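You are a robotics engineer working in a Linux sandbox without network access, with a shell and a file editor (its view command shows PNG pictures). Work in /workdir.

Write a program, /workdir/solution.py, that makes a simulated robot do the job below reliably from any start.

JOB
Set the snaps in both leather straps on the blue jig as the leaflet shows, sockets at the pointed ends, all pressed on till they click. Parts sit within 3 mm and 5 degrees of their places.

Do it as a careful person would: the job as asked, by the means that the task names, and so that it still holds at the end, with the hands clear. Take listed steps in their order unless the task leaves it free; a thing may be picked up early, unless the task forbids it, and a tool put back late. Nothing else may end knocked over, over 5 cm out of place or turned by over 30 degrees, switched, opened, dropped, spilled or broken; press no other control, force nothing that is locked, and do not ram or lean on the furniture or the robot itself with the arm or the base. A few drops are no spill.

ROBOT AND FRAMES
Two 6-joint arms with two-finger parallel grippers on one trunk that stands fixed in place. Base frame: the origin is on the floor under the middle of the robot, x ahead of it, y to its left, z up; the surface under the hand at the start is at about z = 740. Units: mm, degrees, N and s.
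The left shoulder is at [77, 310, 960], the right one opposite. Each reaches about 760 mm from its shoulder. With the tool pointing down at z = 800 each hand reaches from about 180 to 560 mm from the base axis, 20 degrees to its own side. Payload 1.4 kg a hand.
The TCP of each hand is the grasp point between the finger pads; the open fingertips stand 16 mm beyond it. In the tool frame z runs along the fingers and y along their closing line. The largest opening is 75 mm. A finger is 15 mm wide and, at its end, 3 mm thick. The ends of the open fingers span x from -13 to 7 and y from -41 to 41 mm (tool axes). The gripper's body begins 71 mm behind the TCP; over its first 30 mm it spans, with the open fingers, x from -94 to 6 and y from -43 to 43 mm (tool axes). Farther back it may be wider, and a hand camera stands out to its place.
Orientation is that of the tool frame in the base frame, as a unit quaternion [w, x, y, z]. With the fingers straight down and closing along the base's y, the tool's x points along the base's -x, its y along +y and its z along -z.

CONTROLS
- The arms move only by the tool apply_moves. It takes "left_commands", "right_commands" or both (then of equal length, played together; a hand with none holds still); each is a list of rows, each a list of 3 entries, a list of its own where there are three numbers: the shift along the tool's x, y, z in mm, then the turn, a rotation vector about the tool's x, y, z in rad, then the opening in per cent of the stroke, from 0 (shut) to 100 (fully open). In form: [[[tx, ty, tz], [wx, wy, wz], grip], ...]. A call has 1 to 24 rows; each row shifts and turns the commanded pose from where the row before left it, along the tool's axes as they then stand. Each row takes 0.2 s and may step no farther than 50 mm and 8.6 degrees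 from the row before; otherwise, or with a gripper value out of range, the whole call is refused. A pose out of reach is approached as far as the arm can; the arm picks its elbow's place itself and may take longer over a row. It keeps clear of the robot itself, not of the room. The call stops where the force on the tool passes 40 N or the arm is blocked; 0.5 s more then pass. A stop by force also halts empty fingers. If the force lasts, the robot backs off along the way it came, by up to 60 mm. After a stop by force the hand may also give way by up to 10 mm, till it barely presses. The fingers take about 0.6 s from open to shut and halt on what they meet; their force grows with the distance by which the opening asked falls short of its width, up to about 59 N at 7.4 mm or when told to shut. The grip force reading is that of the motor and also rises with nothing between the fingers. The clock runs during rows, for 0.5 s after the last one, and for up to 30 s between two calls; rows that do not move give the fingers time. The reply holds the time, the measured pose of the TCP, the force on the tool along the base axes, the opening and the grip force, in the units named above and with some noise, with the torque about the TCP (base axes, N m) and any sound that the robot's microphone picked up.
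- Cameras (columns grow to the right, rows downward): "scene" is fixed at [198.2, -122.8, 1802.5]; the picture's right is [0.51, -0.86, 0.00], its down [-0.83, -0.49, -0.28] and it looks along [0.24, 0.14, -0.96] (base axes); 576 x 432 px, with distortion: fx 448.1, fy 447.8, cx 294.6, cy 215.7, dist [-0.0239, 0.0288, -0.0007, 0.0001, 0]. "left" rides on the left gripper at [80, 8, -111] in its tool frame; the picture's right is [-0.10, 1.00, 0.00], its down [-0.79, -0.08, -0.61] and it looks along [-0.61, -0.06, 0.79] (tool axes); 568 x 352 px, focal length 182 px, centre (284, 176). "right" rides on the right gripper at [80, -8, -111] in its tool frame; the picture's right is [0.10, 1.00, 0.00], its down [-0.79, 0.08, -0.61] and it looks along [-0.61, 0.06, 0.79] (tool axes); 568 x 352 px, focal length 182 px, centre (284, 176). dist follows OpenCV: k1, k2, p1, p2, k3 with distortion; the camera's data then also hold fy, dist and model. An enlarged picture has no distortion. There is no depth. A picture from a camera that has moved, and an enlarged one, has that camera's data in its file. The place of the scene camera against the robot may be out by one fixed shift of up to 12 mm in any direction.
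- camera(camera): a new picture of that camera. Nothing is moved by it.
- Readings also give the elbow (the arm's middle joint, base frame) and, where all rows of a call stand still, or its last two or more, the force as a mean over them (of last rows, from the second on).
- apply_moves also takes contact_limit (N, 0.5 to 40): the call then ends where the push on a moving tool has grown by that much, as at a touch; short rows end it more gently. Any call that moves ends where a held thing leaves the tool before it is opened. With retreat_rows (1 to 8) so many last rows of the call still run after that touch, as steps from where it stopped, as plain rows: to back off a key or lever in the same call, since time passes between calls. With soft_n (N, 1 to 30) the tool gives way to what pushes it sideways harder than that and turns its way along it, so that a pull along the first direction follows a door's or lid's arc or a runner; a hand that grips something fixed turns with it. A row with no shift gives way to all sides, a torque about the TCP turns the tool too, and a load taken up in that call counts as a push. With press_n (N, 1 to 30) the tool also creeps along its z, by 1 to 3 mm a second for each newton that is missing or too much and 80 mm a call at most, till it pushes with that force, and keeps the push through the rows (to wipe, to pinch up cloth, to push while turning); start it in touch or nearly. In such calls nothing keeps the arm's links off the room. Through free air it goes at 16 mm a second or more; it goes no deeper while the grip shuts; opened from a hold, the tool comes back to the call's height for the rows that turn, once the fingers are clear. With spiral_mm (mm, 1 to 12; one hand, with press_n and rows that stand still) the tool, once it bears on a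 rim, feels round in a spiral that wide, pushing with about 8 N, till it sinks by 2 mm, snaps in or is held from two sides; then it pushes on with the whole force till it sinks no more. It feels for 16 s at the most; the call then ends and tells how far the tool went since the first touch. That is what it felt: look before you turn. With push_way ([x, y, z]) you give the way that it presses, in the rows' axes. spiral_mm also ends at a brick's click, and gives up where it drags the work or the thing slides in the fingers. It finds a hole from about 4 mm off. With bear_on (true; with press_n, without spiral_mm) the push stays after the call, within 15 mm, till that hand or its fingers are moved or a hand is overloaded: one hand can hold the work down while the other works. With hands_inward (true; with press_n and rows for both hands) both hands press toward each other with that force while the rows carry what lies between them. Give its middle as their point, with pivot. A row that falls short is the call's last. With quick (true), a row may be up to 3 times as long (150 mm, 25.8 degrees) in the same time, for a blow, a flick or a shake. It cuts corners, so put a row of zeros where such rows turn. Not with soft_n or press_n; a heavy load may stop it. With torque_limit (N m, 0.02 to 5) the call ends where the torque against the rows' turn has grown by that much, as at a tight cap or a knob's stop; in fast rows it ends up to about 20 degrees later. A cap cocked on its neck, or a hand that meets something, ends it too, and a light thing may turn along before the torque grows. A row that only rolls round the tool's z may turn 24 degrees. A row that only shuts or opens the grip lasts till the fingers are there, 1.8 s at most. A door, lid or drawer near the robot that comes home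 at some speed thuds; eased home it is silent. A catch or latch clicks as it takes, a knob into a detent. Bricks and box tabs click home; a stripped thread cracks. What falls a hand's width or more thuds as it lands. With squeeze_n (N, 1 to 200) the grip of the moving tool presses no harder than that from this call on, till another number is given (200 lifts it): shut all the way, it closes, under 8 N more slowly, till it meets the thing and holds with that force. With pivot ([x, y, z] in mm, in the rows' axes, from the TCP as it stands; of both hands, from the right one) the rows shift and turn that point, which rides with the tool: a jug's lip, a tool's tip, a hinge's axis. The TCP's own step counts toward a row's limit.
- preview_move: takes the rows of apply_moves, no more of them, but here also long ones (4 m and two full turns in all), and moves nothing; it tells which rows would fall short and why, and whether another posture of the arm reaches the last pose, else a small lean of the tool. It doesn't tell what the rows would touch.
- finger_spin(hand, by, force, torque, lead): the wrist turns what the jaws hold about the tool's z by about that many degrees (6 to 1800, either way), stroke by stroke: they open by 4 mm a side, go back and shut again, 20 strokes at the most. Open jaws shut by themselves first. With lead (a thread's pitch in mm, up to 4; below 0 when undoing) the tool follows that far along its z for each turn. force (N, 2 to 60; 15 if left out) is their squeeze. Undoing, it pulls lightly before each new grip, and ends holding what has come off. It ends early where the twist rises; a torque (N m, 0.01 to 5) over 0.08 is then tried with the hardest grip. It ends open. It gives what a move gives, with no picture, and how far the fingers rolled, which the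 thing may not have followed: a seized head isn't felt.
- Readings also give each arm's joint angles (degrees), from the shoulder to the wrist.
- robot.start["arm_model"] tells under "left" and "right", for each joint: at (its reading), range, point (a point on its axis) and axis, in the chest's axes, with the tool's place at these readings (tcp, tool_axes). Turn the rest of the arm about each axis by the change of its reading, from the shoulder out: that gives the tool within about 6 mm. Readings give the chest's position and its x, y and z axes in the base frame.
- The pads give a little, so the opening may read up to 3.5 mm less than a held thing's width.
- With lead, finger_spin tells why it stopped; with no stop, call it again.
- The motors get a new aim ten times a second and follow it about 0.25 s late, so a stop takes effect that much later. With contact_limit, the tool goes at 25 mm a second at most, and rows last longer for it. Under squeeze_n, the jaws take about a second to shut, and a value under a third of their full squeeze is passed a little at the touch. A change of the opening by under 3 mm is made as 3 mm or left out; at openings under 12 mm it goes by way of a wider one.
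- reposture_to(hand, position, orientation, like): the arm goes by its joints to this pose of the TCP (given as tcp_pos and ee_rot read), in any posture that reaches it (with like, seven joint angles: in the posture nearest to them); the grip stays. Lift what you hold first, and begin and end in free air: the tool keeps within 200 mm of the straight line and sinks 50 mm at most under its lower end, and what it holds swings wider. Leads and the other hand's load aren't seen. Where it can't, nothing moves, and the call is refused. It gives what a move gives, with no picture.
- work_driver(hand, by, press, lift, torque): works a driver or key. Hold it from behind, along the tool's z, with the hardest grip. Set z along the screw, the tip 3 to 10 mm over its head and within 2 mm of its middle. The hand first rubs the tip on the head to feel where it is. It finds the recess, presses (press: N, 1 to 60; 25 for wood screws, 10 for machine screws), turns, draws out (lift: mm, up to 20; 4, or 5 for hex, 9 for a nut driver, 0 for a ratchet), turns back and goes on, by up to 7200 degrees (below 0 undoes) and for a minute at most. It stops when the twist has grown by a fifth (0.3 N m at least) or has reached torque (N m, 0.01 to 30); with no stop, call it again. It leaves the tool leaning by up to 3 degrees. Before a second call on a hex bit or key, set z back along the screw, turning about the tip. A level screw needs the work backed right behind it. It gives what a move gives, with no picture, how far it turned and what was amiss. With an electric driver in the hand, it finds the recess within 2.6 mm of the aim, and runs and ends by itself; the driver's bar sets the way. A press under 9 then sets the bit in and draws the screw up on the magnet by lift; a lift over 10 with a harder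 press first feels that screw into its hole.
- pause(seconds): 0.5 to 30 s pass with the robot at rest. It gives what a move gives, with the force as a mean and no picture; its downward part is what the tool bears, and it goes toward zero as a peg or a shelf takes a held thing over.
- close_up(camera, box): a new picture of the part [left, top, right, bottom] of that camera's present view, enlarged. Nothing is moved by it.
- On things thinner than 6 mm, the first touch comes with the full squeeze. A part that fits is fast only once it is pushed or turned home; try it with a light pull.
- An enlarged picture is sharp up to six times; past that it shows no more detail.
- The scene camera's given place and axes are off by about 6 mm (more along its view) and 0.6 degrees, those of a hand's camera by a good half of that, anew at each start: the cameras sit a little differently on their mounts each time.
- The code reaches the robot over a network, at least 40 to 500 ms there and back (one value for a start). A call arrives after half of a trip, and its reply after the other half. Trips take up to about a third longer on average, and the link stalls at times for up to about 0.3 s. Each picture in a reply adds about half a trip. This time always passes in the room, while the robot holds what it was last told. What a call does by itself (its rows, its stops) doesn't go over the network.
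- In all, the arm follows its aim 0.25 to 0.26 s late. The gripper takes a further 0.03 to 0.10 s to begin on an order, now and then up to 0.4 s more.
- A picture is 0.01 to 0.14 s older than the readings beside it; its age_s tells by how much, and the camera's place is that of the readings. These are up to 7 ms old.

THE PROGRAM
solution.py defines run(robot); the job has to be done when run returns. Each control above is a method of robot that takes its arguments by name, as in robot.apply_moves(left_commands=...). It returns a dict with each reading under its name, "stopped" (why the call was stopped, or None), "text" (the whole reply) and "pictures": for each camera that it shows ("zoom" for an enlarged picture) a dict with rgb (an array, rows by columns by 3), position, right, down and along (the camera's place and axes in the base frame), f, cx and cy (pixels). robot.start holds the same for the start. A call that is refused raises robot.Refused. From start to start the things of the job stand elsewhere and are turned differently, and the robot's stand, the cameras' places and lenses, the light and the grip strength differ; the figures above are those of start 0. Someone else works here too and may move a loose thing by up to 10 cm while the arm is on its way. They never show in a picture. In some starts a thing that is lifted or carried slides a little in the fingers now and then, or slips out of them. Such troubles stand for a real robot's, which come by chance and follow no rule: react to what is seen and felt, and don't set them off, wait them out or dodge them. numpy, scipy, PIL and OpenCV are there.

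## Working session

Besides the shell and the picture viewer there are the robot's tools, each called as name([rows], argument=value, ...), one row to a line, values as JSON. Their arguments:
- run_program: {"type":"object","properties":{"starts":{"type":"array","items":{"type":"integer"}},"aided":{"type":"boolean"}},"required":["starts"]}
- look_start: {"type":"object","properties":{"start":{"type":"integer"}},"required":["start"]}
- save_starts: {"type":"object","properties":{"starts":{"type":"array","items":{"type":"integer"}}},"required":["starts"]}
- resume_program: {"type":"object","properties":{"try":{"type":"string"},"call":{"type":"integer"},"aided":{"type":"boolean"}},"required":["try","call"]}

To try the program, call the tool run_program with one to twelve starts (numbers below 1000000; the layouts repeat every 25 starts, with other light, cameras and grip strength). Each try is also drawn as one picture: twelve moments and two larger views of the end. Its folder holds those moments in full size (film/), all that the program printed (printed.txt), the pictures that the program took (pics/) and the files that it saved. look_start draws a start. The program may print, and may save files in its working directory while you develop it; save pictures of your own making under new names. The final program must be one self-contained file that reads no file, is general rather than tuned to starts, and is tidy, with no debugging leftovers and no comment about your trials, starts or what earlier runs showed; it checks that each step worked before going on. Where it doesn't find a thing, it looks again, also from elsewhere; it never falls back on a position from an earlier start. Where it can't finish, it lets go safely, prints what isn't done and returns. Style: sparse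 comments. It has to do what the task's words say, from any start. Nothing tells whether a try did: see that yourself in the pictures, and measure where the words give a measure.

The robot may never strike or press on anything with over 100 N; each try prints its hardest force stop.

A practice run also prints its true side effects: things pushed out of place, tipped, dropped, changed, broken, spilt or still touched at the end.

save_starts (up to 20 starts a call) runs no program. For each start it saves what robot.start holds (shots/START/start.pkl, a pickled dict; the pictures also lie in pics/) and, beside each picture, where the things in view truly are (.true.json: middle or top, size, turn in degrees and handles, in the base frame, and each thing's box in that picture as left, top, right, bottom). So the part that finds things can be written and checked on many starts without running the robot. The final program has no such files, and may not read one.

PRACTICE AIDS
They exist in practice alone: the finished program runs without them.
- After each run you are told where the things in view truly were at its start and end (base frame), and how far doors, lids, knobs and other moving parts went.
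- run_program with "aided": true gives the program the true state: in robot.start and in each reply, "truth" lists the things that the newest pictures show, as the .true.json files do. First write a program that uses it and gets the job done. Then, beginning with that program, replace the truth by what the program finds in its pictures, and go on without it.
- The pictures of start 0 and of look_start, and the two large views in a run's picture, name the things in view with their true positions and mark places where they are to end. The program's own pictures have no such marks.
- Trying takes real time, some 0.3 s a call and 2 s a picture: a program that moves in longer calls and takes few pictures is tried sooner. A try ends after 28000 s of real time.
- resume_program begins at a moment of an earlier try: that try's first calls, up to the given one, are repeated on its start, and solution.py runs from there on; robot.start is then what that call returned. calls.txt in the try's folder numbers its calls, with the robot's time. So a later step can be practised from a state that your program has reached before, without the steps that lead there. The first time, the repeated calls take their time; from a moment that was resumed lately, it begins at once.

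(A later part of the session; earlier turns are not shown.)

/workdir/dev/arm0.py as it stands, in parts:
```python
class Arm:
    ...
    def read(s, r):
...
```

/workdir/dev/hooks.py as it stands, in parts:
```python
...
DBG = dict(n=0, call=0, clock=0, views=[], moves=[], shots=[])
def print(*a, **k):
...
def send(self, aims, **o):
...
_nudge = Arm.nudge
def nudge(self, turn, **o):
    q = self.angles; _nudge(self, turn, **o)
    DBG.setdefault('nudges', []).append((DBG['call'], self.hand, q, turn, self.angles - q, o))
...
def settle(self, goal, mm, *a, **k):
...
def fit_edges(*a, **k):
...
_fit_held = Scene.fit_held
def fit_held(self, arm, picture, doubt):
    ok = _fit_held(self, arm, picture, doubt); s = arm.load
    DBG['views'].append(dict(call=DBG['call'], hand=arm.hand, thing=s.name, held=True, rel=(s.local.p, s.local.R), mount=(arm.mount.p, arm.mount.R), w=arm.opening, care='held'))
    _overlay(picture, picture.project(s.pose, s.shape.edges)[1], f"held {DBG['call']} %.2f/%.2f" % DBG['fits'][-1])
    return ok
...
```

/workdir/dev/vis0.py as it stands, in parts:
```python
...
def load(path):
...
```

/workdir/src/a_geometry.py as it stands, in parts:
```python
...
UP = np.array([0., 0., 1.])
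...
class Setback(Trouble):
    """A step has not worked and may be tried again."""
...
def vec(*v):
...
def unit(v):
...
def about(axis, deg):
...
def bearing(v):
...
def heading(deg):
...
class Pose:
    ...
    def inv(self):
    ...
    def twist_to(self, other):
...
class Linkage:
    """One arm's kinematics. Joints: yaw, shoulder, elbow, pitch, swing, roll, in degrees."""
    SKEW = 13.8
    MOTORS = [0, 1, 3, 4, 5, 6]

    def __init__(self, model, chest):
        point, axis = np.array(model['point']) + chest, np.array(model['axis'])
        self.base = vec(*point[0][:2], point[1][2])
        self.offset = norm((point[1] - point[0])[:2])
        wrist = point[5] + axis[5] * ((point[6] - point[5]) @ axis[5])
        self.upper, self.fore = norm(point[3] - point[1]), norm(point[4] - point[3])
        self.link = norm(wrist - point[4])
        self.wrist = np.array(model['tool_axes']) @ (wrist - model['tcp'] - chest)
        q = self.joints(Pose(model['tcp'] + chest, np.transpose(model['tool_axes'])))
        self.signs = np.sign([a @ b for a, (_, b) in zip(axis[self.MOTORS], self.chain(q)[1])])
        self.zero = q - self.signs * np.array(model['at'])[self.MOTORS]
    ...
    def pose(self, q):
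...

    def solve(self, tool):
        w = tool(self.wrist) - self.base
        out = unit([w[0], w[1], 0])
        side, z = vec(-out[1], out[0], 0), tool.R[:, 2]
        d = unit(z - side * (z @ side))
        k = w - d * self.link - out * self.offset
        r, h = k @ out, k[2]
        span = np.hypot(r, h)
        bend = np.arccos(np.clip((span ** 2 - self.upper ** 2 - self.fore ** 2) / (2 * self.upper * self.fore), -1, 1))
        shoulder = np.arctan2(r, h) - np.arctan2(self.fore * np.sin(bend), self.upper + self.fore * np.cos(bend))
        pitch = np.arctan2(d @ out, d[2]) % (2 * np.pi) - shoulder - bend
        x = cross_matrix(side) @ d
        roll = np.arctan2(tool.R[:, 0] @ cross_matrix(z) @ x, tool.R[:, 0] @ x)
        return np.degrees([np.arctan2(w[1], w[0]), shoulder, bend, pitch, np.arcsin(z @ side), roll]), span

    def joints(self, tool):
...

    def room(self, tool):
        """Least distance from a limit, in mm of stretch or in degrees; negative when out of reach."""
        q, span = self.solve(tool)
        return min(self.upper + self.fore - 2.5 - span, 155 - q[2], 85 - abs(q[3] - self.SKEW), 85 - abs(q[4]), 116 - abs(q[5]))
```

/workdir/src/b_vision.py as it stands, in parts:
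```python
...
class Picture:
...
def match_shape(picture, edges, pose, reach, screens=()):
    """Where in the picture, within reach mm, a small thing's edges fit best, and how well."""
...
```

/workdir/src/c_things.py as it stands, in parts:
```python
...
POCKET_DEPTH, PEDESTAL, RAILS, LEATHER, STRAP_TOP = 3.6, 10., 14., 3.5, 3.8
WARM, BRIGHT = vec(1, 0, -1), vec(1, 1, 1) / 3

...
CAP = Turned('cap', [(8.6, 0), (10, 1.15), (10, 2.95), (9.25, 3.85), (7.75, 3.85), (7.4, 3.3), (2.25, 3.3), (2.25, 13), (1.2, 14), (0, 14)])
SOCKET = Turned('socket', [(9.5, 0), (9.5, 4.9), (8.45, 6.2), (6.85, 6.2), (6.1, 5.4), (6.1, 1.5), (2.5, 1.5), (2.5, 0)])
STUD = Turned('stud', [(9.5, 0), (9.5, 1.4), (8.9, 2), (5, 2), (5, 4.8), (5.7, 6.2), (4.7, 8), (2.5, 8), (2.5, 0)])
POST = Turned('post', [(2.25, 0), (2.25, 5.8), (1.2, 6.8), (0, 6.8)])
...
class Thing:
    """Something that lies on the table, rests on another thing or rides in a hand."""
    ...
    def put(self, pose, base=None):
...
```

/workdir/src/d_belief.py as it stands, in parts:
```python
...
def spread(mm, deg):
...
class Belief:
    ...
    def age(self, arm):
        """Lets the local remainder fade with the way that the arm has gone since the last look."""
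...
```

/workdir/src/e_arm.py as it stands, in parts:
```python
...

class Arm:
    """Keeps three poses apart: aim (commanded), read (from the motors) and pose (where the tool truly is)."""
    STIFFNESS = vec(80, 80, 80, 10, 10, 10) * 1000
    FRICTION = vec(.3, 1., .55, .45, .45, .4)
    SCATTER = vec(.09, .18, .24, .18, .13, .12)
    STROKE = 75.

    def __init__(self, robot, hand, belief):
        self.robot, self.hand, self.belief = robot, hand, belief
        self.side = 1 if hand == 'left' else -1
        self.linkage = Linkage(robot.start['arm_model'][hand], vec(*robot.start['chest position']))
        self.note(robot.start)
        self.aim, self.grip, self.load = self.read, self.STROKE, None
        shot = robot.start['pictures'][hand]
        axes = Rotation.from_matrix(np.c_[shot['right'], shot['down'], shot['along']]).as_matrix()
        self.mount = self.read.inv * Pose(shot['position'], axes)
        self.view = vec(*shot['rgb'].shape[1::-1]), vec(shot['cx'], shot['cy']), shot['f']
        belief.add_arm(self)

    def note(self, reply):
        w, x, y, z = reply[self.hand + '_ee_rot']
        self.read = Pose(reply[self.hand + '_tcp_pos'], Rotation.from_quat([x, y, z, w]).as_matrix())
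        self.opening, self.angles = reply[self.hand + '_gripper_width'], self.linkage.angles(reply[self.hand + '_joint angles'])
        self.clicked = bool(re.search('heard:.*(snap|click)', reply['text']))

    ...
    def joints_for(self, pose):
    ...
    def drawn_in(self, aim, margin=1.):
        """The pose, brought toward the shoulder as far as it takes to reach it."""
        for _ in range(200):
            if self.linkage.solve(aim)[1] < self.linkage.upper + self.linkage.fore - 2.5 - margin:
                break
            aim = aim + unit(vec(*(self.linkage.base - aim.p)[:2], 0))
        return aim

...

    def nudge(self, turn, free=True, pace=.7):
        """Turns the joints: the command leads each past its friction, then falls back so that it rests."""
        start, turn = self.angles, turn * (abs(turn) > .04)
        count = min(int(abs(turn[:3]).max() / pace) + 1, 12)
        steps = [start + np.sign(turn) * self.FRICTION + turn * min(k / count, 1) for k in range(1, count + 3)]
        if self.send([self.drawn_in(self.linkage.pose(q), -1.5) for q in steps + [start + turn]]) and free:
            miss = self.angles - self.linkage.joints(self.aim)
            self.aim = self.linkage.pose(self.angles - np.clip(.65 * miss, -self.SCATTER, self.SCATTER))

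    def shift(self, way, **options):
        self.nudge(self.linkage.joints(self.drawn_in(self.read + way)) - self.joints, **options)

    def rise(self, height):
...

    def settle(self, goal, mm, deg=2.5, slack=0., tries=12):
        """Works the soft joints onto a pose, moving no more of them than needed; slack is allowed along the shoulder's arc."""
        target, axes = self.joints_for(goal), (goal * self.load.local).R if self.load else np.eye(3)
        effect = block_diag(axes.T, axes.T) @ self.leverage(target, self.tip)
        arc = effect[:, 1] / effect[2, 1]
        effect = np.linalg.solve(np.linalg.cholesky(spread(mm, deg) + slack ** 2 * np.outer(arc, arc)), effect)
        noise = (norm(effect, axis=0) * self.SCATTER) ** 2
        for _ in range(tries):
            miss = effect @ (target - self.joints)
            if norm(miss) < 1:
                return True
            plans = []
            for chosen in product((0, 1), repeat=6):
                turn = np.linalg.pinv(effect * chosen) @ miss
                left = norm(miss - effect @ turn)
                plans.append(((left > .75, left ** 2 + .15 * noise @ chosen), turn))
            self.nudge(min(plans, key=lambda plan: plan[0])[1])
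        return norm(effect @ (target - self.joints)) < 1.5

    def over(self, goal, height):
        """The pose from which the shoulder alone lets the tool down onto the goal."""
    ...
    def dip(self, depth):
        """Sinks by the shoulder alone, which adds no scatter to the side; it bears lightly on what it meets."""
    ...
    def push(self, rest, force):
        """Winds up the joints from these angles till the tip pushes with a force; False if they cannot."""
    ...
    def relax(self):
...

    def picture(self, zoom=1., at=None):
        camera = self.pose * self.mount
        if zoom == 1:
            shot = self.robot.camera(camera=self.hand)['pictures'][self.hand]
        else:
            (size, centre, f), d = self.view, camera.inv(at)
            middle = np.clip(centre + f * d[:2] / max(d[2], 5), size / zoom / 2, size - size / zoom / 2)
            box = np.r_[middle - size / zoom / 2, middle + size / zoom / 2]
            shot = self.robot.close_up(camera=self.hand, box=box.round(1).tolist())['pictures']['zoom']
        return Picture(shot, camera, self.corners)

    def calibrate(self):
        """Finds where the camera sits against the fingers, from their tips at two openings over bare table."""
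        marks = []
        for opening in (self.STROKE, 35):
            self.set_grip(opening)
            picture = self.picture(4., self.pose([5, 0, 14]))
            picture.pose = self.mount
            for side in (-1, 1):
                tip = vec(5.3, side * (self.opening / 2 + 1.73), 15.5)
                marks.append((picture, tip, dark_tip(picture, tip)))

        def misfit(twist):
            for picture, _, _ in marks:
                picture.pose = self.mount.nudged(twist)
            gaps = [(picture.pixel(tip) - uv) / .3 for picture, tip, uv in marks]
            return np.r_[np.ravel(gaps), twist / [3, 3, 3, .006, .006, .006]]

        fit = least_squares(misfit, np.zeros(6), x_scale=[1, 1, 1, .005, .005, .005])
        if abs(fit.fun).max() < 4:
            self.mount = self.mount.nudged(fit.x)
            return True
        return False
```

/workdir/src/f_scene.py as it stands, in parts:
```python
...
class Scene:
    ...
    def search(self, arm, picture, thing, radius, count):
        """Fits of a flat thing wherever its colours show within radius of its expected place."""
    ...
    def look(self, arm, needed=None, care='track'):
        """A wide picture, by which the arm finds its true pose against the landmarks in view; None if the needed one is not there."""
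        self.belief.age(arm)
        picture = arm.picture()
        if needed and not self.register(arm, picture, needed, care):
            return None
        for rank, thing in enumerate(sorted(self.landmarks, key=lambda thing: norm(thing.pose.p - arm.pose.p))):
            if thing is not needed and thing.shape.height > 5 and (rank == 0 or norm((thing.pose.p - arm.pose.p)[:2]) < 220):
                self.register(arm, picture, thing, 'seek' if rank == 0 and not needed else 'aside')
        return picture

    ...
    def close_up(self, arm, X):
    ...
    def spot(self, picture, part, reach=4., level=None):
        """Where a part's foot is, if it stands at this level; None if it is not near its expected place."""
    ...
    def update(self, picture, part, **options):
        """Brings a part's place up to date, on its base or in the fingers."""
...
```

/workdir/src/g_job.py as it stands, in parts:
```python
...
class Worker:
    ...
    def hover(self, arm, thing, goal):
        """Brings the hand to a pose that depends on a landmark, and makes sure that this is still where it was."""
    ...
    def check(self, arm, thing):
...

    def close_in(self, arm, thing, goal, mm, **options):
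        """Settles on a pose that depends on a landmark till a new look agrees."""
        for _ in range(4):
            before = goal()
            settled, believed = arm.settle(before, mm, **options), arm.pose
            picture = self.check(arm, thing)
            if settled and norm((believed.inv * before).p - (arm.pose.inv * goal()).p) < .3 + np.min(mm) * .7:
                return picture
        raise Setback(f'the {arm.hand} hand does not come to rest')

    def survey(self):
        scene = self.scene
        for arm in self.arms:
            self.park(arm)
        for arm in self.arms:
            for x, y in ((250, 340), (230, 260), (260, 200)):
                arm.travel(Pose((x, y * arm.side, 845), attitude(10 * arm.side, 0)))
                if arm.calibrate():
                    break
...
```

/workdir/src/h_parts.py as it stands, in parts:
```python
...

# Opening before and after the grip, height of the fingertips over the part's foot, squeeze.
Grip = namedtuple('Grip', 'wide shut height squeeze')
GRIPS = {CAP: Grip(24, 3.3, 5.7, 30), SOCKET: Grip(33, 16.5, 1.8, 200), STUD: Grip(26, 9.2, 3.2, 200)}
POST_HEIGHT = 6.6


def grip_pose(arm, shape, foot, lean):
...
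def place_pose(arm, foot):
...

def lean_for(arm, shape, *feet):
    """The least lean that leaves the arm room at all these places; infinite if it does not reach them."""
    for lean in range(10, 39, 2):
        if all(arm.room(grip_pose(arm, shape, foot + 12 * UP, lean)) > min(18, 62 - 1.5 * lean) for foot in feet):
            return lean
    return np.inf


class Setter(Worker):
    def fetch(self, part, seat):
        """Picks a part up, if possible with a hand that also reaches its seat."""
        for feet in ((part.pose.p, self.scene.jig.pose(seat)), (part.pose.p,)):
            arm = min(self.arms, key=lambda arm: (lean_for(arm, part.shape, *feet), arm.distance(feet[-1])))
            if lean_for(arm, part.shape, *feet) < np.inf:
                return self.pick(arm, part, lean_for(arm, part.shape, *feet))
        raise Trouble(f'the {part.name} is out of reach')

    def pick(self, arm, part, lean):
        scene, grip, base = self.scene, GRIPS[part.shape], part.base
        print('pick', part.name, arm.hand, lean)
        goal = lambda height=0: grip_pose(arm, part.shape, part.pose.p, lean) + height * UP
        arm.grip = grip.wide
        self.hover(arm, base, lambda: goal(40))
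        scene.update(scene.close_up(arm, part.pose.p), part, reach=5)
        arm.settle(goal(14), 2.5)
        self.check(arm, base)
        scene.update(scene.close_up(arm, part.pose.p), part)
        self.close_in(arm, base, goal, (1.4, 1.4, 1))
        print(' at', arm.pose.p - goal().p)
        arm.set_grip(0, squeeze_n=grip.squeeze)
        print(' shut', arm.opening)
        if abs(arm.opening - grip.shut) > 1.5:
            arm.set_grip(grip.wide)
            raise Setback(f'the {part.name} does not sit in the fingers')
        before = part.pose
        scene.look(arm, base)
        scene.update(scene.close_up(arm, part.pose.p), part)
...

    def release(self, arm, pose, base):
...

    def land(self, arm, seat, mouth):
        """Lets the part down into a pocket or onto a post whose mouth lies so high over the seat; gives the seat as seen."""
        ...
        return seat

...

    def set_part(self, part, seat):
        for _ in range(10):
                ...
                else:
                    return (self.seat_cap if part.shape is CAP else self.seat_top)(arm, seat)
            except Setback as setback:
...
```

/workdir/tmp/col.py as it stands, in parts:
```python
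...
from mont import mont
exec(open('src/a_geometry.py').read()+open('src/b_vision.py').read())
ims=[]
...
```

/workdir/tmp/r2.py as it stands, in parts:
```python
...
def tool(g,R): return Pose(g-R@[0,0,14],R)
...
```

```bash
cd /workdir && cp -r src tmp/src_v2 && python3 - <<'E'
import re
def sub(f,a,b,n=1):
    s=open(f).read(); assert s.count(a)>=1,(f,a); open(f,'w').write(s.replace(a,b) if n==0 else s.replace(a,b,n))
g='src/a_geometry.py'
sub(g,'''    MOTORS = [0, 1, 3, 4, 5, 6]
''','''    MOTORS = [0, 1, 3, 4, 5, 6]
    # The front upper edge (x, z) of the robot's body, and balls on the hand that the robot keeps clear of it.
    BODY = vec(143, 857)
    BALLS = vec([0, 0, 16, 40], [0, 0, -30, 52], [-44, 45, -80, 48], [-44, -45, -80, 48], [-94, 0, -75, 60], [100, 0, -115, 18], [-44, 0, -166, 46])
''')
sub(g,'''    def room(self, tool):
        """Least distance from a limit, in mm of stretch or in degrees; negative when out of reach."""
        q, span = self.solve(tool)
        return min(self.upper + self.fore - 2.5 - span, 155 - q[2], 85 - abs(q[3] - self.SKEW), 85 - abs(q[4]), 116 - abs(q[5]))
''','''    def room(self, tool):
        """Least distance from a limit, in mm or in degrees; negative when out of reach."""
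        q, stretch = self.solve(tool)
        gap = norm(np.maximum(tool(self.BALLS[:, :3])[:, ::2] - self.BODY, 0), axis=1) - self.BALLS[:, 3]
        return min(stretch, gap.min() - 8, 155 - q[2], 85 - abs(q[3] - self.SKEW), 85 - abs(q[4]), 116 - abs(q[5]))
''')
sub(g,'''    def solve(self, tool):
''','''    def solve(self, tool):
        """The joints for a pose, and how much farther the arm could stretch."""
''')
sub(g,"np.arcsin(z @ side), roll]), span","np.arcsin(z @ side), roll]), self.upper + self.fore - 2.5 - span")
e='src/e_arm.py'
sub(e,"self.linkage.solve(aim)[1] < self.linkage.upper + self.linkage.fore - 2.5 - margin","self.linkage.solve(aim)[1] > margin")
sub(e,'''        axes = Rotation.from_matrix(np.c_[shot['right'], shot['down'], shot['along']]).as_matrix()
        self.mount = self.read.inv * Pose(shot['position'], axes)
''','''        self.mount = self.read_mount = self.read.inv * camera_pose(shot)
        self.friction = self.FRICTION
''')
sub(e,'''class Arm:''','''def camera_pose(shot):
    return Pose(shot['position'], Rotation.from_matrix(np.c_[shot['right'], shot['down'], shot['along']]).as_matrix())


class Arm:''')
s=open(e).read()
a=s.index("    def nudge("); b=s.index("    def shift(")
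s=s[:a]+'''    def nudge(self, turn, free=True, pace=.7):
        """Turns the joints: the command leads each past its friction, then falls back so that it rests."""
        start, turn = self.angles, turn * (abs(turn) > .04)
        lead, count = np.sign(turn) * self.friction, min(int(abs(turn[:3]).max() / pace) + 2, 12)
        steps = [start + lead * min(k / 2, 1) + turn * min(k / count, 1) for k in range(1, count + 3)]
        steps += [start + turn + lead * share for share in (.5, 0, 0)]
        if self.send([self.drawn_in(self.linkage.pose(q), -1.5) for q in steps]) and free:
            miss = np.clip(self.angles - self.linkage.joints(self.aim), -2 * self.SCATTER, 2 * self.SCATTER)
            self.aim = self.linkage.pose(self.angles - miss / 2)
            self.friction = np.clip(self.friction - .15 * miss * np.sign(turn), .5 * self.FRICTION, 1.6 * self.FRICTION)

'''+s[b:]
a=s.index("    def picture("); b=s.index("    def calibrate(")
s=s[:a]+'''    def picture(self, zoom=1., at=None):
        if zoom == 1:
            shot = self.robot.camera(camera=self.hand)['pictures'][self.hand]
        else:
            (size, centre, f), d = self.view, (self.pose * self.mount).inv(at)
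            middle = np.clip(centre + f * d[:2] / max(d[2], 5), size / zoom / 2, size - size / zoom / 2)
            box = np.r_[middle - size / zoom / 2, middle + size / zoom / 2]
            shot = self.robot.close_up(camera=self.hand, box=box.round(1).tolist())['pictures']['zoom']
        self.read = camera_pose(shot) * self.read_mount.inv
        self.angles = self.joints
        return Picture(shot, self.pose * self.mount, self.corners)

'''+s[b:]
s=s.replace("slack=0., tries=12","slack=0., tries=20")
s=s.replace('''        target, axes = self.joints_for(goal), (goal * self.load.local).R if self.load else np.eye(3)
        effect''','''        target, axes = self.joints_for(goal), (goal * self.load.local).R if self.load else np.eye(3)
        effect''')
s=s.replace('''        for _ in range(tries):
            miss = effect @ (target - self.joints)
            if norm(miss) < 1:
                return True
''','''        for done in range(tries):
            miss = effect @ (target - self.joints)
            if norm(miss) < ease + done / 40:
                return done
''').replace("slack=0., tries=20","slack=0., ease=1., tries=20").replace('''        return norm(effect @ (target - self.joints)) < 1.5
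''','''        return tries
''').replace('''slack is allowed along the shoulder's arc."""''','''slack is allowed along the shoulder's arc.

        Tells how many nudges it took.
        """''')
open(e,'w').write(s)
j='src/g_job.py'
s=open(j).read()
a=s.index("    def close_in("); b=s.index("    def survey(")
s=s[:a]+'''    def close_in(self, arm, thing, goal, mm, **options):
        """Settles on a pose that depends on a landmark till a new look agrees."""
        arm.settle(goal(), mm, **options)
        for looks in range(6):
            picture = self.check(arm, thing)
            if not arm.settle(goal(), mm, ease=1.3 + .15 * looks, **options):
                return picture
        raise Setback(f'the {arm.hand} hand does not come to rest')

'''+s[b:]
open(j,'w').write(s)
f='src/f_scene.py'
sub(f,'''        self.belief.age(arm)
        picture = arm.picture()
''','''        picture = arm.picture()
        self.belief.age(arm)
        picture.pose = arm.pose * arm.mount
''')
sub(f,'''    def fit_held(self''','''    def measure(self, picture, part, depth, tilt):
        """Also finds a part's distance and tilt, given how doubtful they are: the distance is told by its size."""
        before = part.pose
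        self.update(picture, part, reach=9)
        sight = unit(part.pose.p - picture.pose.p)
        slide = norm(np.cross(before.p - part.pose.p, sight))
        edges = part.shape.edges(part.pose.inv(picture.pose.p))
        if slide > 1.2:
            depths = np.arange(-12, 12.1, 1.5)
            start = before.p + np.cross(sight, np.cross(part.pose.p - before.p, sight))
            scores = np.array([match_shape(picture, edges, Pose(start + d * sight, before.R), 1)[1] for d in depths])
            weights = np.maximum(scores - .8 * scores.max(), 0) + 1e-9
            part.put(Pose(start + sight * (weights @ depths) / weights.sum(), before.R), part.base)
        across = picture.pose.R[:, 0]
        doubt = spread(.5, .7) + block_diag(np.outer(sight, sight) * (depth + slide) ** 2, np.outer(across, across) * np.radians(tilt + slide) ** 2)
        fit = fit_edges(picture, edges, part.pose, doubt, slack=.6)
        if fit.bulk > .6:
            part.put(fit.pose, part.base)
        return slide

    def fit_held(self''')
E
grep -n "settle" dev/hooks.py src/*.py
```

```text
dev/hooks.py:60:_settle = Arm.settle
dev/hooks.py:61:def settle(self, goal, mm, *a, **k):
dev/hooks.py:62:    c = DBG['call']; ok = _settle(self, goal, mm, *a, **k)
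dev/hooks.py:63:    print('   settle', mm, ok, DBG['call'] - c, self.pose(self.tip) - goal(self.tip), 'room %.0f' % self.room(goal))
dev/hooks.py:65:Arm.settle = settle
src/d_belief.py:74:    def unsettle(self, thing):
src/e_arm.py:132:    def settle(self, goal, mm, deg=2.5, slack=0., ease=1., tries=20):
src/f_scene.py:55:                        self.belief.unsettle(thing)
src/g_job.py:69:        arm.settle(goal(), mm, **options)
src/g_job.py:72:            if not arm.settle(goal(), mm, ease=1.3 + .15 * looks, **options):
src/h_parts.py:48:        arm.settle(goal(14), 2.5)
src/h_parts.py:98:        arm.settle(goal(17), 2.5)
src/i_straps.py:126:        arm.settle(arm.over(goal, 12), 4, deg=(4, 1.5, 3))
src/i_straps.py:145:        arm.settle(arm.over(goal(-1), 6.5), .55, deg=(2, .6, .25), slack=2)
```

```bash
cd /workdir && python3 - <<'E'
def sub(f,a,b):
    s=open(f).read(); assert s.count(a)==1,(f,a,s.count(a)); open(f,'w').write(s.replace(a,b))
sub('src/e_arm.py',"norm(miss) < ease + done / 40","norm(miss) < (1 + done / 40 if done else ease)")
f='src/f_scene.py'
sub(f,"doubt = spread(.5, .7) + block_diag","doubt = spread(.3, .2) + block_diag")
sub(f,"        edges = part.shape.edges(part.pose.inv(picture.pose.p))\n","        edges = part.shape.edges(part.pose.inv(picture.pose.p))\n        edges[:, :3] *= GLARE\n")
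sub('src/c_things.py',"WARM, BRIGHT =","GLARE = 1.003  # bright metal looks that much larger than it is\nWARM, BRIGHT =")
h='src/h_parts.py'
s=open(h).read()
a=s.index("def lean_for"); b=s.index("class Setter")
s=s[:a]+'''def lean_for(arm, shape, *feet):
    """The least lean that leaves the arm room at all these places, most at the last; infinite if it does not reach them."""
    for lean in range(10, 39, 2):
        tools = [grip_pose(arm, shape, foot + 12 * UP, lean) for foot in feet]
        want = min(5 + 3.2 * (38 - lean), 50)
        if min(map(arm.room, tools)) > min(want, 15) and arm.linkage.solve(tools[-1])[1] > want:
            return lean
    return np.inf


'''+s[b:]
s=s.replace('''        self.check(arm, base)
        scene.update(scene.close_up(arm, part.pose.p), part)
''','''        self.check(arm, base)
        scene.measure(scene.close_up(arm, part.pose.p), part, 1, 0)
''')
a=s.index("    def land("); b=s.index("    def set_part(")
s=s[:a]+'''    def approach(self, arm, seat):
        """Brings the part over its pocket or post; gives the seat as seen."""
        scene, jig, part = self.scene, self.scene.jig, arm.load
        goal = lambda height: place_pose(arm, jig.pose(seat) + (GRIPS[part.shape].mouth + height) * UP)
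        self.hover(arm, jig, lambda: goal(36))
        arm.settle(goal(17), 2.5)
        self.check(arm, jig)
        picture = scene.close_up(arm, part.pose.p - 8 * UP)
        scene.measure(picture, part, .7, 2)
        if part.shape is CAP:
            return seat
        foot = scene.spot(picture, Thing(POST, jig.pose * Pose(seat)), 2.5)
        if foot is None:
            raise Setback(f'the post for the {part.name} is not seen')
        print(' post', jig.pose.inv(foot) - seat)
        return seat + np.clip(jig.pose.inv(foot) - seat, -1, 1)

    def land(self, arm, seat, height):
        """Lets the part down through the mouth of its pocket or post, aiming for this height over the seat."""
        jig, part = self.scene.jig, arm.load
        mouth = lambda: place_pose(arm, jig.pose(seat) + (GRIPS[part.shape].mouth - .6) * UP)
        self.close_in(arm, jig, lambda: arm.over(mouth(), 5.5), .45, slack=2)
        print(' over', jig.pose.inv(part.pose.p) - seat)
        arm.dip(jig.pose.inv(part.pose.p)[2] - seat[2] - height)
        print(' down', jig.pose.inv(part.pose.p) - seat)

    def entered(self, arm, seat):
        """Looks whether the part is in; if it rests on the rim, that height corrects its place in the fingers, and it is lifted."""
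        scene, part = self.scene, arm.load
        self.check(arm, scene.jig)
        picture, mouth = scene.close_up(arm, part.pose.p), GRIPS[part.shape].mouth
        scene.measure(picture, part, 0, 2)
        off = scene.jig.pose.inv(part.pose.p) - seat
        print(' SEEN', part.name, arm.hand, about(2, -arm.outward(arm.pose.p)) @ scene.jig.pose.R @ off, 'lean %.0f' % np.degrees(np.arccos(-arm.pose.R[2, 2])))
        if off[2] < .55 * mouth and norm(off[:2]) < 3:
            return True
        if off[2] < mouth + 3:
            scene.update(picture, part, level=scene.jig.pose(seat)[2] + mouth - .2)
        arm.dip(off[2] - mouth - 6)
        return False

    def seat_cap(self, arm, seat):
        scene, cap = self.scene, arm.load
        for _ in range(5):
            self.land(arm, seat, -3)
            if self.entered(arm, seat):
                break
        else:
            raise Setback(f'the {cap.name} misses its pocket')
        self.release(arm, scene.jig.pose * Pose(seat), scene.jig)
        self.check(arm, scene.jig)
        scene.update(scene.close_up(arm, cap.pose.p), cap)
        print(' lies', cap.local.p - seat)
        if norm(cap.local.p - seat) > 1.6:
            raise Setback(f'the {cap.name} does not lie in its pocket')

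    def press(self, arm, seat):
        """Pushes harder and harder till the part clicks; stops early if it does not go down its post."""
        top, foot = arm.load, self.scene.jig.pose(seat)
        rest, outward = arm.joints_for(arm.pose + (foot - top.pose.p)), heading(arm.outward(foot))
        # Past the first pushes the post holds the part, and a push along the fingers spares the wrist.
        slant = np.clip(arm.pose.R[:, 2] @ outward - .17, 0, .27)
        for force in (3, 7, 11, 14, 17, 20, 22, 24, 26, 28):
            if arm.clicks:
                break
            pushed = arm.push(rest, force * (outward * slant * (force > 11) - UP))
            print('  press', force, pushed, arm.clicks, top.pose.p - foot)
            if not pushed or force > 5 and top.pose.p[2] - foot[2] > 5.2 - .22 * force:
                break
        arm.relax()

    def seat_top(self, arm, seat):
        scene, top, arm.clicks = self.scene, arm.load, 0
        for _ in range(6):
            self.land(arm, seat, 1.5)
            self.press(arm, seat)
            if arm.clicks:
                self.check(arm, scene.jig); scene.measure(scene.close_up(arm, top.pose.p), top, 0, 2)
                print(' CLICKED', top.name, arm.hand, about(2, -arm.outward(arm.pose.p)) @ (top.pose.p - scene.jig.pose(seat)), 'lean %.0f' % np.degrees(np.arccos(-arm.pose.R[2, 2])))
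            if arm.clicks or self.entered(arm, seat):
                self.release(arm, scene.jig.pose * Pose(seat), scene.jig)
                break
        if not arm.clicks:
            raise Setback(f'the {top.name} has not clicked')

'''+s[b:]
s=s.replace("(self.seat_cap if part.shape is CAP else self.seat_top)(arm, seat)","(self.seat_cap if part.shape is CAP else self.seat_top)(arm, self.approach(arm, seat))")
s=s.replace('''over the part's foot, squeeze.
Grip = namedtuple('Grip', 'wide shut height squeeze')
GRIPS = {CAP: Grip(24, 3.3, 5.7, 30), SOCKET: Grip(33, 16.5, 1.8, 200), STUD: Grip(26, 9.2, 3.2, 200)}
POST_HEIGHT = 6.6
''','''over the part's foot, squeeze, height of the way in over its seat.
Grip = namedtuple('Grip', 'wide shut height squeeze mouth')
POST_HEIGHT = 6.6
GRIPS = {CAP: Grip(24, 3.3, 5.7, 30, POCKET_DEPTH), SOCKET: Grip(33, 16.5, 1.8, 200, POST_HEIGHT), STUD: Grip(26, 9.2, 3.2, 200, POST_HEIGHT)}
''')
open(h,'w').write(s)
e='src/e_arm.py'
sub(e,"self.clicked = bool(re.search('heard:.*(snap|click)', reply['text']))","self.clicks += bool(re.search('heard:.*(snap|click)', reply['text']))")
sub(e,"        self.note(robot.start)\n","        self.clicks = 0\n        self.note(robot.start)\n")
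sub('src/i_straps.py',"        arm.settle(arm.over(goal(-1), 6.5), .55, deg=(2, .6, .25), slack=2)\n","        arm.settle(arm.over(goal(-1), 6.5), .55, deg=(2, .6, .25), slack=2, ease=1.4)\n")
s=open('dev/hooks.py').read()
s=s.replace("print('   settle', mm, ok, DBG['call'] - c,","print('   settle', mm, ok,")
s+='''_measure = Scene.measure
def measure(self, picture, part, depth, tilt):
    b = part.pose; slide = _measure(self, picture, part, depth, tilt); w = b.twist_to(part.pose); T = about(2, -bearing(b.p - picture.pose.p))
    print('   measure', part.name, 'slide %.1f' % slide, T @ w[:3], 'tilt %.1f' % np.degrees(T @ w[3:])[1], 'bulk %.2f' % DBG['fits'][-1][1])
    return slide
Scene.measure = measure
'''
open('dev/hooks.py','w').write(s)
E
./mk.sh; grep -n "clicked" src/*.py
```

```text
src/h_parts.py:178:            raise Setback(f'the {top.name} has not clicked')
```

run_program(starts=[9,2,0,3,4,6])

```text
start 9: the program ran to its end; ended at 1345 s after 822 calls; force stops 0; side effects: ss brown strap is still touched; picture: runs/022_start9/film.png
truly, at the start (base frame, mm): snap jig middle [511.0, 50.0, 751.0], turned -90.0 degrees; brass snap cap middle [549.0, 429.0, 767.0], turned -115.0 degrees; brass snap cap middle [528.0, 383.0, 767.0], turned -115.0 degrees; brass snap cap middle [507.0, 338.0, 767.0], turned -115.0 degrees; brass snap cap middle [487.0, 292.0, 767.0], turned -115.0 degrees; brown leather strap middle [625.0, 78.0, 756.0], turned -95.0 degrees; nickel snap cap middle [516.0, -205.0, 767.0], turned -70.0 degrees; nickel snap cap middle [534.0, -252.0, 767.0], turned -70.0 degrees; nickel snap cap middle [551.0, -299.0, 767.0], turned -70.0 degrees; nickel snap cap middle [568.0, -345.0, 767.0], turned -70.0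 degrees; black leather strap middle [689.0, 73.0, 756.0], turned -95.0 degrees; brass snap socket middle [555.0, 316.0, 763.0], turned -115.0 degrees; brass snap socket middle [596.0, 407.0, 763.0], turned -115.0 degrees; brass snap stud middle [534.0, 271.0, 764.0], turned -115.0 degrees; brass snap stud middle [575.0, 362.0, 764.0], turned -115.0 degrees; nickel snap socket middle [600.0, -280.0, 763.0], turned -70.0 degrees
truly, at the end (base frame, mm): snap jig middle [511.0, 50.0, 751.0], turned -90.0 degrees; brass snap cap middle [536.0, -35.0, 759.0], turned -164.0 degrees; brass snap cap middle [536.0, 6.0, 759.0], turned -157.0 degrees; brass snap cap middle [536.0, 93.0, 759.0], turned -141.0 degrees; brown leather strap middle [537.0, 57.0, 773.0], turned -90.0 degrees; nickel snap cap middle [480.0, 135.0, 759.0], turned -36.0 degrees; nickel snap cap middle [481.0, 93.0, 759.0], turned -33.0 degrees; nickel snap cap middle [481.0, 6.0, 759.0], turned -35.0 degrees; nickel snap cap middle [481.0, -35.0, 759.0], turned -31.0 degrees; black leather strap middle [689.0, 73.0, 756.0], turned -95.0 degrees; brass snap socket middle [555.0, 316.0, 763.0], turned -115.0 degrees; brass snap socket middle [596.0, 407.0, 763.0], turned -115.0 degrees; brass snap stud middle [534.0, 271.0, 764.0], turned -115.0 degrees; brass snap stud middle [575.0, 362.0, 764.0], turned -115.0 degrees; nickel snap socket middle [600.0, -280.0, 763.0], turned -70.0 degrees; nickel snap socket middle [565.0, -187.0, 763.0], turned -70.0 degrees
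FAILED 822 <run_path>.Trouble: the brown strap does not get onto its posts

start 2: the program ran to its end; ended at 794 s after 552 calls; force stops 0; side effects: none; picture: runs/022_start2/film.png
truly, at the start (base frame, mm): snap jig middle [419.0, 74.0, 751.0], turned -172.0 degrees; brass snap cap middle [523.0, 391.0, 767.0], turned -120.0 degrees; brass snap cap middle [498.0, 348.0, 767.0], turned -120.0 degrees; brass snap cap middle [473.0, 304.0, 767.0], turned -120.0 degrees; brass snap cap middle [449.0, 261.0, 767.0], turned -120.0 degrees; brown leather strap middle [605.0, 11.0, 756.0], turned -90.0 degrees; nickel snap cap middle [385.0, -195.0, 767.0], turned -61.0 degrees; nickel snap cap middle [409.0, -239.0, 767.0], turned -61.0 degrees; nickel snap cap middle [433.0, -283.0, 767.0], turned -61.0 degrees; nickel snap cap middle [457.0, -327.0, 767.0], turned -61.0 degrees; black leather strap middle [669.0, 11.0, 756.0], turned -90.0 degrees; brass snap socket middle [519.0, 279.0, 763.0], turned -120.0 degrees; brass snap socket middle [568.0, 365.0, 763.0], turned -120.0 degrees; brass snap stud middle [494.0, 235.0, 764.0], turned -120.0 degrees; brass snap stud middle [543.0, 322.0, 764.0], turned -120.0 degrees; nickel snap socket middle [479.0, -258.0, 763.0], turned -61.0 degrees
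truly, at the end (base frame, mm): snap jig middle [419.0, 74.0, 751.0], turned -172.0 degrees; brown leather strap middle [432.0, 52.0, 758.0], turned -172.0 degrees; black leather strap middle [424.0, 105.0, 758.0], turned -172.0 degrees; brass snap socket middle [508.0, 62.0, 764.0], turned -141.0 degrees; brass snap socket middle [545.0, 361.0, 755.0], turned -57.0 degrees; brass snap stud middle [494.0, 235.0, 764.0], turned -120.0 degrees; brass snap stud middle [543.0, 322.0, 764.0], turned -120.0 degrees; nickel snap socket middle [479.0, -258.0, 763.0], turned -61.0 degrees; nickel snap socket middle [431.0, -170.0, 763.0], turned -61.0 degrees; nickel snap stud middle [503.0, -302.0, 764.0], turned -61.0 degrees; nickel snap stud middle [455.0, -214.0, 764.0], turned -61.0 degrees; brass parts board middle [508.0, 313.0, 752.0], turned -120.0 degrees; nickel parts board middle [444.0, -248.0, 752.0], turned -61.0 degrees; strap rest middle [637.0, 7.0, 747.0], turned -90.0 degrees; leaflet middle [830.0, 72.0, 873.0], turned -91.0 degrees
FAILED 552 <run_path>.Trouble: the brass socket has slipped out

start 0: the program ran to its end; ended at 1435 s after 830 calls; force stops 0; side effects: none; picture: runs/022_start0/film.png
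truly, at the start (base frame, mm): snap jig middle [451.0, 12.0, 751.0], turned 4.0 degrees; brass snap cap middle [427.0, 279.0, 767.0], turned -66.0 degrees; brass snap cap middle [448.0, 233.0, 767.0], turned -66.0 degrees; brass snap cap middle [468.0, 187.0, 767.0], turned -66.0 degrees; brass snap cap middle [488.0, 142.0, 767.0], turned -66.0 degrees; brown leather strap middle [633.0, 13.0, 756.0], turned -83.0 degrees; nickel snap cap middle [582.0, -287.0, 767.0], turned -117.0 degrees; nickel snap cap middle [559.0, -331.0, 767.0], turned -117.0 degrees; nickel snap cap middle [536.0, -376.0, 767.0], turned -117.0 degrees; nickel snap cap middle [512.0, -420.0, 767.0], turned -117.0 degrees; black leather strap middle [697.0, 21.0, 756.0], turned -83.0 degrees; brass snap socket middle [515.0, 208.0, 763.0], turned -66.0 degrees; brass snap socket middle [475.0, 300.0, 763.0], turned -66.0 degrees; brass snap stud middle [536.0, 163.0, 764.0], turned -66.0 degrees; brass snap stud middle [495.0, 254.0, 764.0], turned -66.0 degrees; nickel snap socket middle [582.0, -400.0, 763.0], turned -117.0 degrees
truly, at the end (base frame, mm): snap jig middle [451.0, 12.0, 751.0], turned 4.0 degrees; brown leather strap middle [440.0, 36.0, 758.0], turned 4.0 degrees; nickel snap cap middle [410.0, -21.0, 759.0], turned -71.0 degrees; nickel snap cap middle [496.0, -14.0, 759.0], turned -71.0 degrees; nickel snap cap middle [538.0, -11.0, 759.0], turned -72.0 degrees; black leather strap middle [444.0, -18.0, 758.0], turned 4.0 degrees; brass snap socket middle [364.0, 30.0, 764.0], turned -97.0 degrees; brass snap socket middle [406.0, 33.0, 764.0], turned -104.0 degrees; brass snap stud middle [492.0, 39.0, 764.0], turned -83.0 degrees; brass snap stud middle [534.0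, 42.0, 764.0], turned -93.0 degrees; nickel snap socket middle [410.0, -21.0, 764.0], turned -76.0 degrees; nickel snap socket middle [368.0, -23.0, 764.0], turned -73.0 degrees; nickel snap stud middle [538.0, -11.0, 764.0], turned -79.0 degrees; nickel snap stud middle [496.0, -14.0, 764.0], turned -80.0 degrees; brass parts board middle [481.0, 221.0, 752.0], turned -66.0 degrees; nickel parts board middle [569.0, -365.0, 752.0], turned -118.0 degrees
ALL DONE

start 3: the program ran to its end; ended at 879 s after 538 calls; force stops 0; side effects: none; picture: runs/022_start3/film.png
truly, at the start (base frame, mm): snap jig middle [439.0, 5.0, 751.0], turned -17.0 degrees; brass snap cap middle [497.0, 354.0, 767.0], turned -108.0 degrees; brass snap cap middle [482.0, 306.0, 767.0], turned -108.0 degrees; brass snap cap middle [466.0, 259.0, 767.0], turned -108.0 degrees; brass snap cap middle [451.0, 211.0, 767.0], turned -108.0 degrees; brown leather strap middle [626.0, 4.0, 756.0], turned -90.0 degrees; nickel snap cap middle [474.0, -146.0, 767.0], turned -85.0 degrees; nickel snap cap middle [479.0, -196.0, 767.0], turned -85.0 degrees; nickel snap cap middle [483.0, -245.0, 767.0], turned -85.0 degrees; nickel snap cap middle [487.0, -295.0, 767.0], turned -85.0 degrees; black leather strap middle [690.0, 4.0, 756.0], turned -90.0 degrees; brass snap socket middle [516.0, 243.0, 763.0], turned -108.0 degrees; brass snap socket middle [547.0, 338.0, 763.0], turned -108.0 degrees; brass snap stud middle [501.0, 195.0, 764.0], turned -108.0 degrees; brass snap stud middle [531.0, 290.0, 764.0], turned -108.0 degrees; nickel snap socket middle [535.0, -241.0, 763.0], turned -85.0 degrees
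truly, at the end (base frame, mm): snap jig middle [439.0, 5.0, 751.0], turned -17.0 degrees; brass snap cap middle [527.0, 2.0, 759.0], turned -152.0 degrees; brass snap cap middle [487.0, 15.0, 759.0], turned -142.0 degrees; brass snap cap middle [404.0, 40.0, 759.0], turned -141.0 degrees; brass snap cap middle [364.0, 53.0, 759.0], turned -135.0 degrees; brown leather strap middle [437.0, 30.0, 758.0], turned -17.0 degrees; nickel snap cap middle [349.0, 1.0, 759.0], turned -59.0 degrees; nickel snap cap middle [472.0, -37.0, 759.0], turned -60.0 degrees; nickel snap cap middle [512.0, -49.0, 759.0], turned -53.0 degrees; black leather strap middle [422.0, -21.0, 758.0], turned -17.0 degrees; brass snap socket middle [516.0, 243.0, 763.0], turned -108.0 degrees; brass snap socket middle [547.0, 338.0, 763.0], turned -108.0 degrees; brass snap stud middle [501.0, 195.0, 764.0], turned -108.0 degrees; brass snap stud middle [531.0, 290.0, 764.0], turned -108.0 degrees; nickel snap socket middle [535.0, -241.0, 763.0], turned -85.0 degrees; nickel snap socket middle [526.0, -141.0, 763.0], turned -85.0 degrees
FAILED 538 <run_path>.Trouble: there is no way to bring the black strap to the jig

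start 4: the program ran to its end; ended at 21 s after 22 calls; force stops 0; side effects: none; picture: runs/022_start4/film.png
truly, at the start (base frame, mm): snap jig middle [425.0, 28.0, 751.0], turned 11.0 degrees; brass snap cap middle [423.0, 439.0, 767.0], turned -80.0 degrees; brass snap cap middle [431.0, 390.0, 767.0], turned -80.0 degrees; brass snap cap middle [440.0, 340.0, 767.0], turned -80.0 degrees; brass snap cap middle [448.0, 291.0, 767.0], turned -80.0 degrees; brown leather strap middle [622.0, 92.0, 756.0], turned -93.0 degrees; nickel snap cap middle [562.0, -168.0, 767.0], turned -79.0 degrees; nickel snap cap middle [572.0, -217.0, 767.0], turned -79.0 degrees; nickel snap cap middle [581.0, -266.0, 767.0], turned -79.0 degrees; nickel snap cap middle [591.0, -315.0, 767.0], turned -79.0 degrees; black leather strap middle [686.0, 88.0, 756.0], turned -93.0 degrees; brass snap socket middle [491.0, 349.0, 763.0], turned -80.0 degrees; brass snap socket middle [474.0, 448.0, 763.0], turned -80.0 degrees; brass snap stud middle [499.0, 300.0, 764.0], turned -80.0 degrees; brass snap stud middle [482.0, 398.0, 764.0], turned -80.0 degrees; nickel snap socket middle [632.0, -256.0, 763.0], turned -79.0 degrees
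truly, at the end (base frame, mm): snap jig middle [425.0, 28.0, 751.0], turned 11.0 degrees; brass snap cap middle [423.0, 439.0, 767.0], turned -80.0 degrees; brass snap cap middle [431.0, 390.0, 767.0], turned -80.0 degrees; brass snap cap middle [440.0, 340.0, 767.0], turned -80.0 degrees; brass snap cap middle [448.0, 291.0, 767.0], turned -80.0 degrees; brown leather strap middle [622.0, 92.0, 756.0], turned -93.0 degrees; nickel snap cap middle [562.0, -168.0, 767.0], turned -79.0 degrees; nickel snap cap middle [572.0, -217.0, 767.0], turned -79.0 degrees; nickel snap cap middle [581.0, -266.0, 767.0], turned -79.0 degrees; nickel snap cap middle [591.0, -315.0, 767.0], turned -79.0 degrees; black leather strap middle [686.0, 88.0, 756.0], turned -93.0 degrees; brass snap socket middle [491.0, 349.0, 763.0], turned -80.0 degrees; brass snap socket middle [474.0, 448.0, 763.0], turned -80.0 degrees; brass snap stud middle [499.0, 300.0, 764.0], turned -80.0 degrees; brass snap stud middle [482.0, 398.0, 764.0], turned -80.0 degrees; nickel snap socket middle [632.0, -256.0, 763.0], turned -79.0 degrees
FAILED 22 <run_path>.Trouble: the right fingertips are not seen

start 6: the program ran to its end; ended at 731 s after 499 calls; force stops 0; side effects: none; picture: runs/022_start6/film.png
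truly, at the start (base frame, mm): snap jig middle [489.0, -41.0, 751.0], turned -5.0 degrees; brass snap cap middle [446.0, 217.0, 767.0], turned -52.0 degrees; brass snap cap middle [477.0, 178.0, 767.0], turned -52.0 degrees; brass snap cap middle [508.0, 138.0, 767.0], turned -52.0 degrees; brass snap cap middle [539.0, 99.0, 767.0], turned -52.0 degrees; brown leather strap middle [682.0, -64.0, 756.0], turned -86.0 degrees; nickel snap cap middle [453.0, -242.0, 767.0], turned -83.0 degrees; nickel snap cap middle [459.0, -292.0, 767.0], turned -83.0 degrees; nickel snap cap middle [465.0, -342.0, 767.0], turned -83.0 degrees; nickel snap cap middle [471.0, -391.0, 767.0], turned -83.0 degrees; black leather strap middle [746.0, -60.0, 756.0], turned -86.0 degrees; brass snap socket middle [549.0, 170.0, 763.0], turned -52.0 degrees; brass snap socket middle [487.0, 249.0, 763.0], turned -52.0 degrees; brass snap stud middle [580.0, 131.0, 764.0], turned -52.0 degrees; brass snap stud middle [518.0, 210.0, 764.0], turned -52.0 degrees; nickel snap socket middle [517.0, -335.0, 763.0], turned -83.0 degrees
truly, at the end (base frame, mm): snap jig middle [489.0, -41.0, 751.0], turned -5.0 degrees; brass snap cap middle [576.0, -24.0, 759.0], turned -72.0 degrees; brass snap cap middle [448.0, -13.0, 759.0], turned -74.0 degrees; brass snap cap middle [406.0, -10.0, 759.0], turned -72.0 degrees; brown leather strap middle [482.0, -15.0, 758.0], turned -5.0 degrees; nickel snap cap middle [402.0, -64.0, 759.0], turned -56.0 degrees; nickel snap cap middle [443.0, -68.0, 759.0], turned -50.0 degrees; nickel snap cap middle [529.0, -75.0, 759.0], turned -50.0 degrees; nickel snap cap middle [571.0, -78.0, 759.0], turned -50.0 degrees; black leather strap middle [477.0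, -71.0, 758.0], turned -5.0 degrees; brass snap socket middle [549.0, 170.0, 763.0], turned -52.0 degrees; brass snap socket middle [487.0, 249.0, 763.0], turned -52.0 degrees; brass snap stud middle [580.0, 131.0, 764.0], turned -52.0 degrees; brass snap stud middle [518.0, 210.0, 764.0], turned -52.0 degrees; nickel snap socket middle [517.0, -335.0, 763.0], turned -83.0 degrees; nickel snap socket middle [505.0, -236.0, 763.0], turned -83.0 degrees
FAILED 499 <run_path>.Trouble: there is no way to bring the black strap to the jig
```

```bash
cd /workdir && sed -n '/==== 10/,$p' runs/022_start2/log.txt | grep -v -e aside -e "^ " | cut -c1-250 | head -70; for s in 0 2; do grep -E "CLICKED|SEEN.*(sock|stud)" runs/022_start$s/log.txt; done; grep -E "press.*True 1" runs/022_start0/log.txt
```

```text
[470] ==== 10 brass socket (-85, 24, 3.8) 680.3
[470] pick brass socket left 18
[472]    reg l board seek True 0.76/0.91 [ 0.42 -0.35  0.74 -0.16 -0.29  0.08]
[474]    settle 2.5 1 [-0.11 -0.12  0.2 ] room 52
[475]    reg l board track True 0.99/1.00 [ 0.53 -0.15 -0.06 -0.13 -0.09 -0.07]
[476]    measure brass socket slide 0.3 [ 0.39 -0.24 -0.57] tilt -0.1 bulk 0.86
[479]    settle (1.4, 1.4, 1) 3 [ 0.42 -0.39  0.15] room 54
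[480]    reg l board track True 0.99/1.00 [-0.08  0.02  0.12 -0.06 -0.03 -0.03]
[480]    settle (1.4, 1.4, 1) 0 [ 0.72 -0.21  0.07] room 54
[480]  at [ 0.89 -0.24  0.12]
[481]  shut 16.7
[482]    reg l board track True 0.96/0.99 [ 0.07 -0.18 -0.01 -0.01  0.01 -0.01]
[483]  held [ 0.01 -0.17  0.  ] [ 3.94 -0.04 18.82] [ 0.84 -0.02  0.11]
[487]    reg l jig seek True 0.97/1.00 [ 0.1   0.32  0.08  0.07 -0.03 -0.05]
[489]    settle 2.5 2 [ 0.15 -0.41 -0.15] room 40
[490]    reg l jig track True 0.91/0.99 [-0.31 -0.67 -0.47 -0.   -0.   -0.1 ]
[491]    measure brass socket slide 0.0 [ 0.41  0.01 -0.27] tilt -0.6 bulk 0.87
[491]  post [-0.02 -0.    0.  ]
[498]    settle 0.45 7 [-0.07 -0.15 -0.42] room 41
[499]    reg l jig track True 0.85/0.99 [ 0.14  0.48 -0.02  0.03  0.03  0.01]
[502]    settle 0.45 3 [ 0.66 -0.13  1.76] room 42
[503]    reg l jig track True 0.85/0.99 [ 0.24 -0.03  0.25 -0.01 -0.02  0.04]
[504]    settle 0.45 1 [-0.13  0.17 -1.25] room 42
[505]    reg l jig track True 0.85/0.99 [-0.42  0.23 -0.43  0.01  0.01 -0.03]
[511]    settle 0.45 6 [ 0.11 -0.08  0.77] room 41
[512]    reg l jig track True 0.91/0.99 [ 0.16  0.13 -0.09  0.01 -0.    0.  ]
[515]    settle 0.45 3 [ 0.04 -0.13  0.01] room 41
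[516]    reg l jig track True 0.91/0.99 [-0.07 -0.82  0.37 -0.02 -0.01 -0.02]
[520]    settle 0.45 4 [-0.16 -0.1  -0.82] room 42
[521]    reg l jig track True 0.91/0.99 [ 0.05  0.01 -0.01 -0.   -0.   -0.03]
[521]    settle 0.45 0 [ 0.35 -0.27 -0.86] room 42
[521]  over [-2.06  1.59 10.69]
[522]  down [0.77 0.11 1.94]
[523]   press 3 True 0 [-0.51  0.19  1.25]
[524]   press 7 True 0 [-0.61  0.11  0.26]
[525]   press 11 True 0 [-0.61  0.22 -0.54]
[526]   press 14 True 0 [-0.14 -1.03 -0.95]
[527]   press 17 True 0 [ 0.31  0.11 -1.53]
[528]   >> apply_moves ['heard: snap']
[528]   press 20 True 1 [-0.21  0.02 -2.77]
[531]    reg l jig track True 0.85/0.99 [ 0.3   0.85 -0.13  0.03 -0.02  0.06]
[532]    measure brass socket slide 0.0 [ 0.05 -0.02 -0.01] tilt -0.4 bulk 0.80
[532]  CLICKED brass socket left [ 1.37 -0.09  0.55] lean 16
[534] CHECKPOINT step 11 769.7
[534] ==== 11 brass socket (-43, 24, 3.8) 769.7
[534] pick brass socket left 12
[537]    reg l board seek True 0.98/1.00 [ 0.24  0.42  1.25  0.18 -0.18  0.43]
[540]    settle 2.5 2 [0.14 1.04 0.27] room 17
[541]    reg l board track True 0.94/0.98 [ 0.09 -0.81  0.39 -0.01 -0.15  0.05]
[542]    measure brass socket slide 1.4 [ 0.8  -1.36 -0.79] tilt -0.7 bulk 0.84
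[546]    settle (1.4, 1.4, 1) 4 [ 0.03 -0.13 -0.71] room 17
[547]    reg l board track True 0.93/0.98 [-0.17  0.43  0.24 -0.18  0.08 -0.1 ]
[547]    settle (1.4, 1.4, 1) 0 [-0.18  0.23 -0.7 ] room 18
[547]  at [-0.37  0.35 -0.74]
[548]  shut 17.8
[549]    reg l board track True 0.82/0.92 [ 0.15 -0.11 -0.06  0.    0.02 -0.  ]
[550]  held [-0.16  0.19  0.  ] [ 2.09 -0.03 17.99] [-0.16  0.17 -0.79]
[552]   >> apply_moves ['stopped in row 5 (left hand): the held thing left the tool; the commanded pose is now the measured one']
[552] SETBACK the brass socket has slipped out
[552] Traceback (most recent call last):
<run_path>.Setback: the brass socket has slipped out

During handling of the above exception, another exception occurred:

Traceback (most recent call last):
<run_path>.Trouble: the brass socket has slipped out

[518]  CLICKED brass socket left [-0.82  0.18  1.34] lean 8
[572]  CLICKED brass socket left [-0.47  0.14  0.81] lean 8
[611]  CLICKED brass stud left [ 1.09  0.23 -0.16] lean 15
[652]  CLICKED brass stud left [ 1.3  -0.15 -0.25] lean 22
[687]  SEEN nickel socket right [3.6  0.59 8.4 ] lean 27
[702]  CLICKED nickel socket right [2.54 0.63 0.01] lean 26
[741]  CLICKED nickel socket right [1.46 0.23 0.97] lean 17
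[786]  CLICKED nickel stud right [0.55 1.26 0.6 ] lean 24
[826]  CLICKED nickel stud right [1.02 0.86 0.97] lean 27
[532]  CLICKED brass socket left [ 1.37 -0.09  0.55] lean 16
[514]   press 22 True 1 [-2.18  0.76 -2.31]
[568]   press 20 True 1 [-1.79  0.27 -2.62]
[607]   press 20 True 1 [-0.01  0.38 -4.  ]
[648]   press 24 True 1 [-0.79  0.23 -5.26]
[698]   press 20 True 1 [ 0.73  2.19 -0.97]
[737]   press 22 True 1 [-0.35  0.83 -0.7 ]
[782]   press 22 True 1 [-1.34  1.15 -1.8 ]
[822]   press 22 True 1 [-1.41  0.86 -1.74]
```

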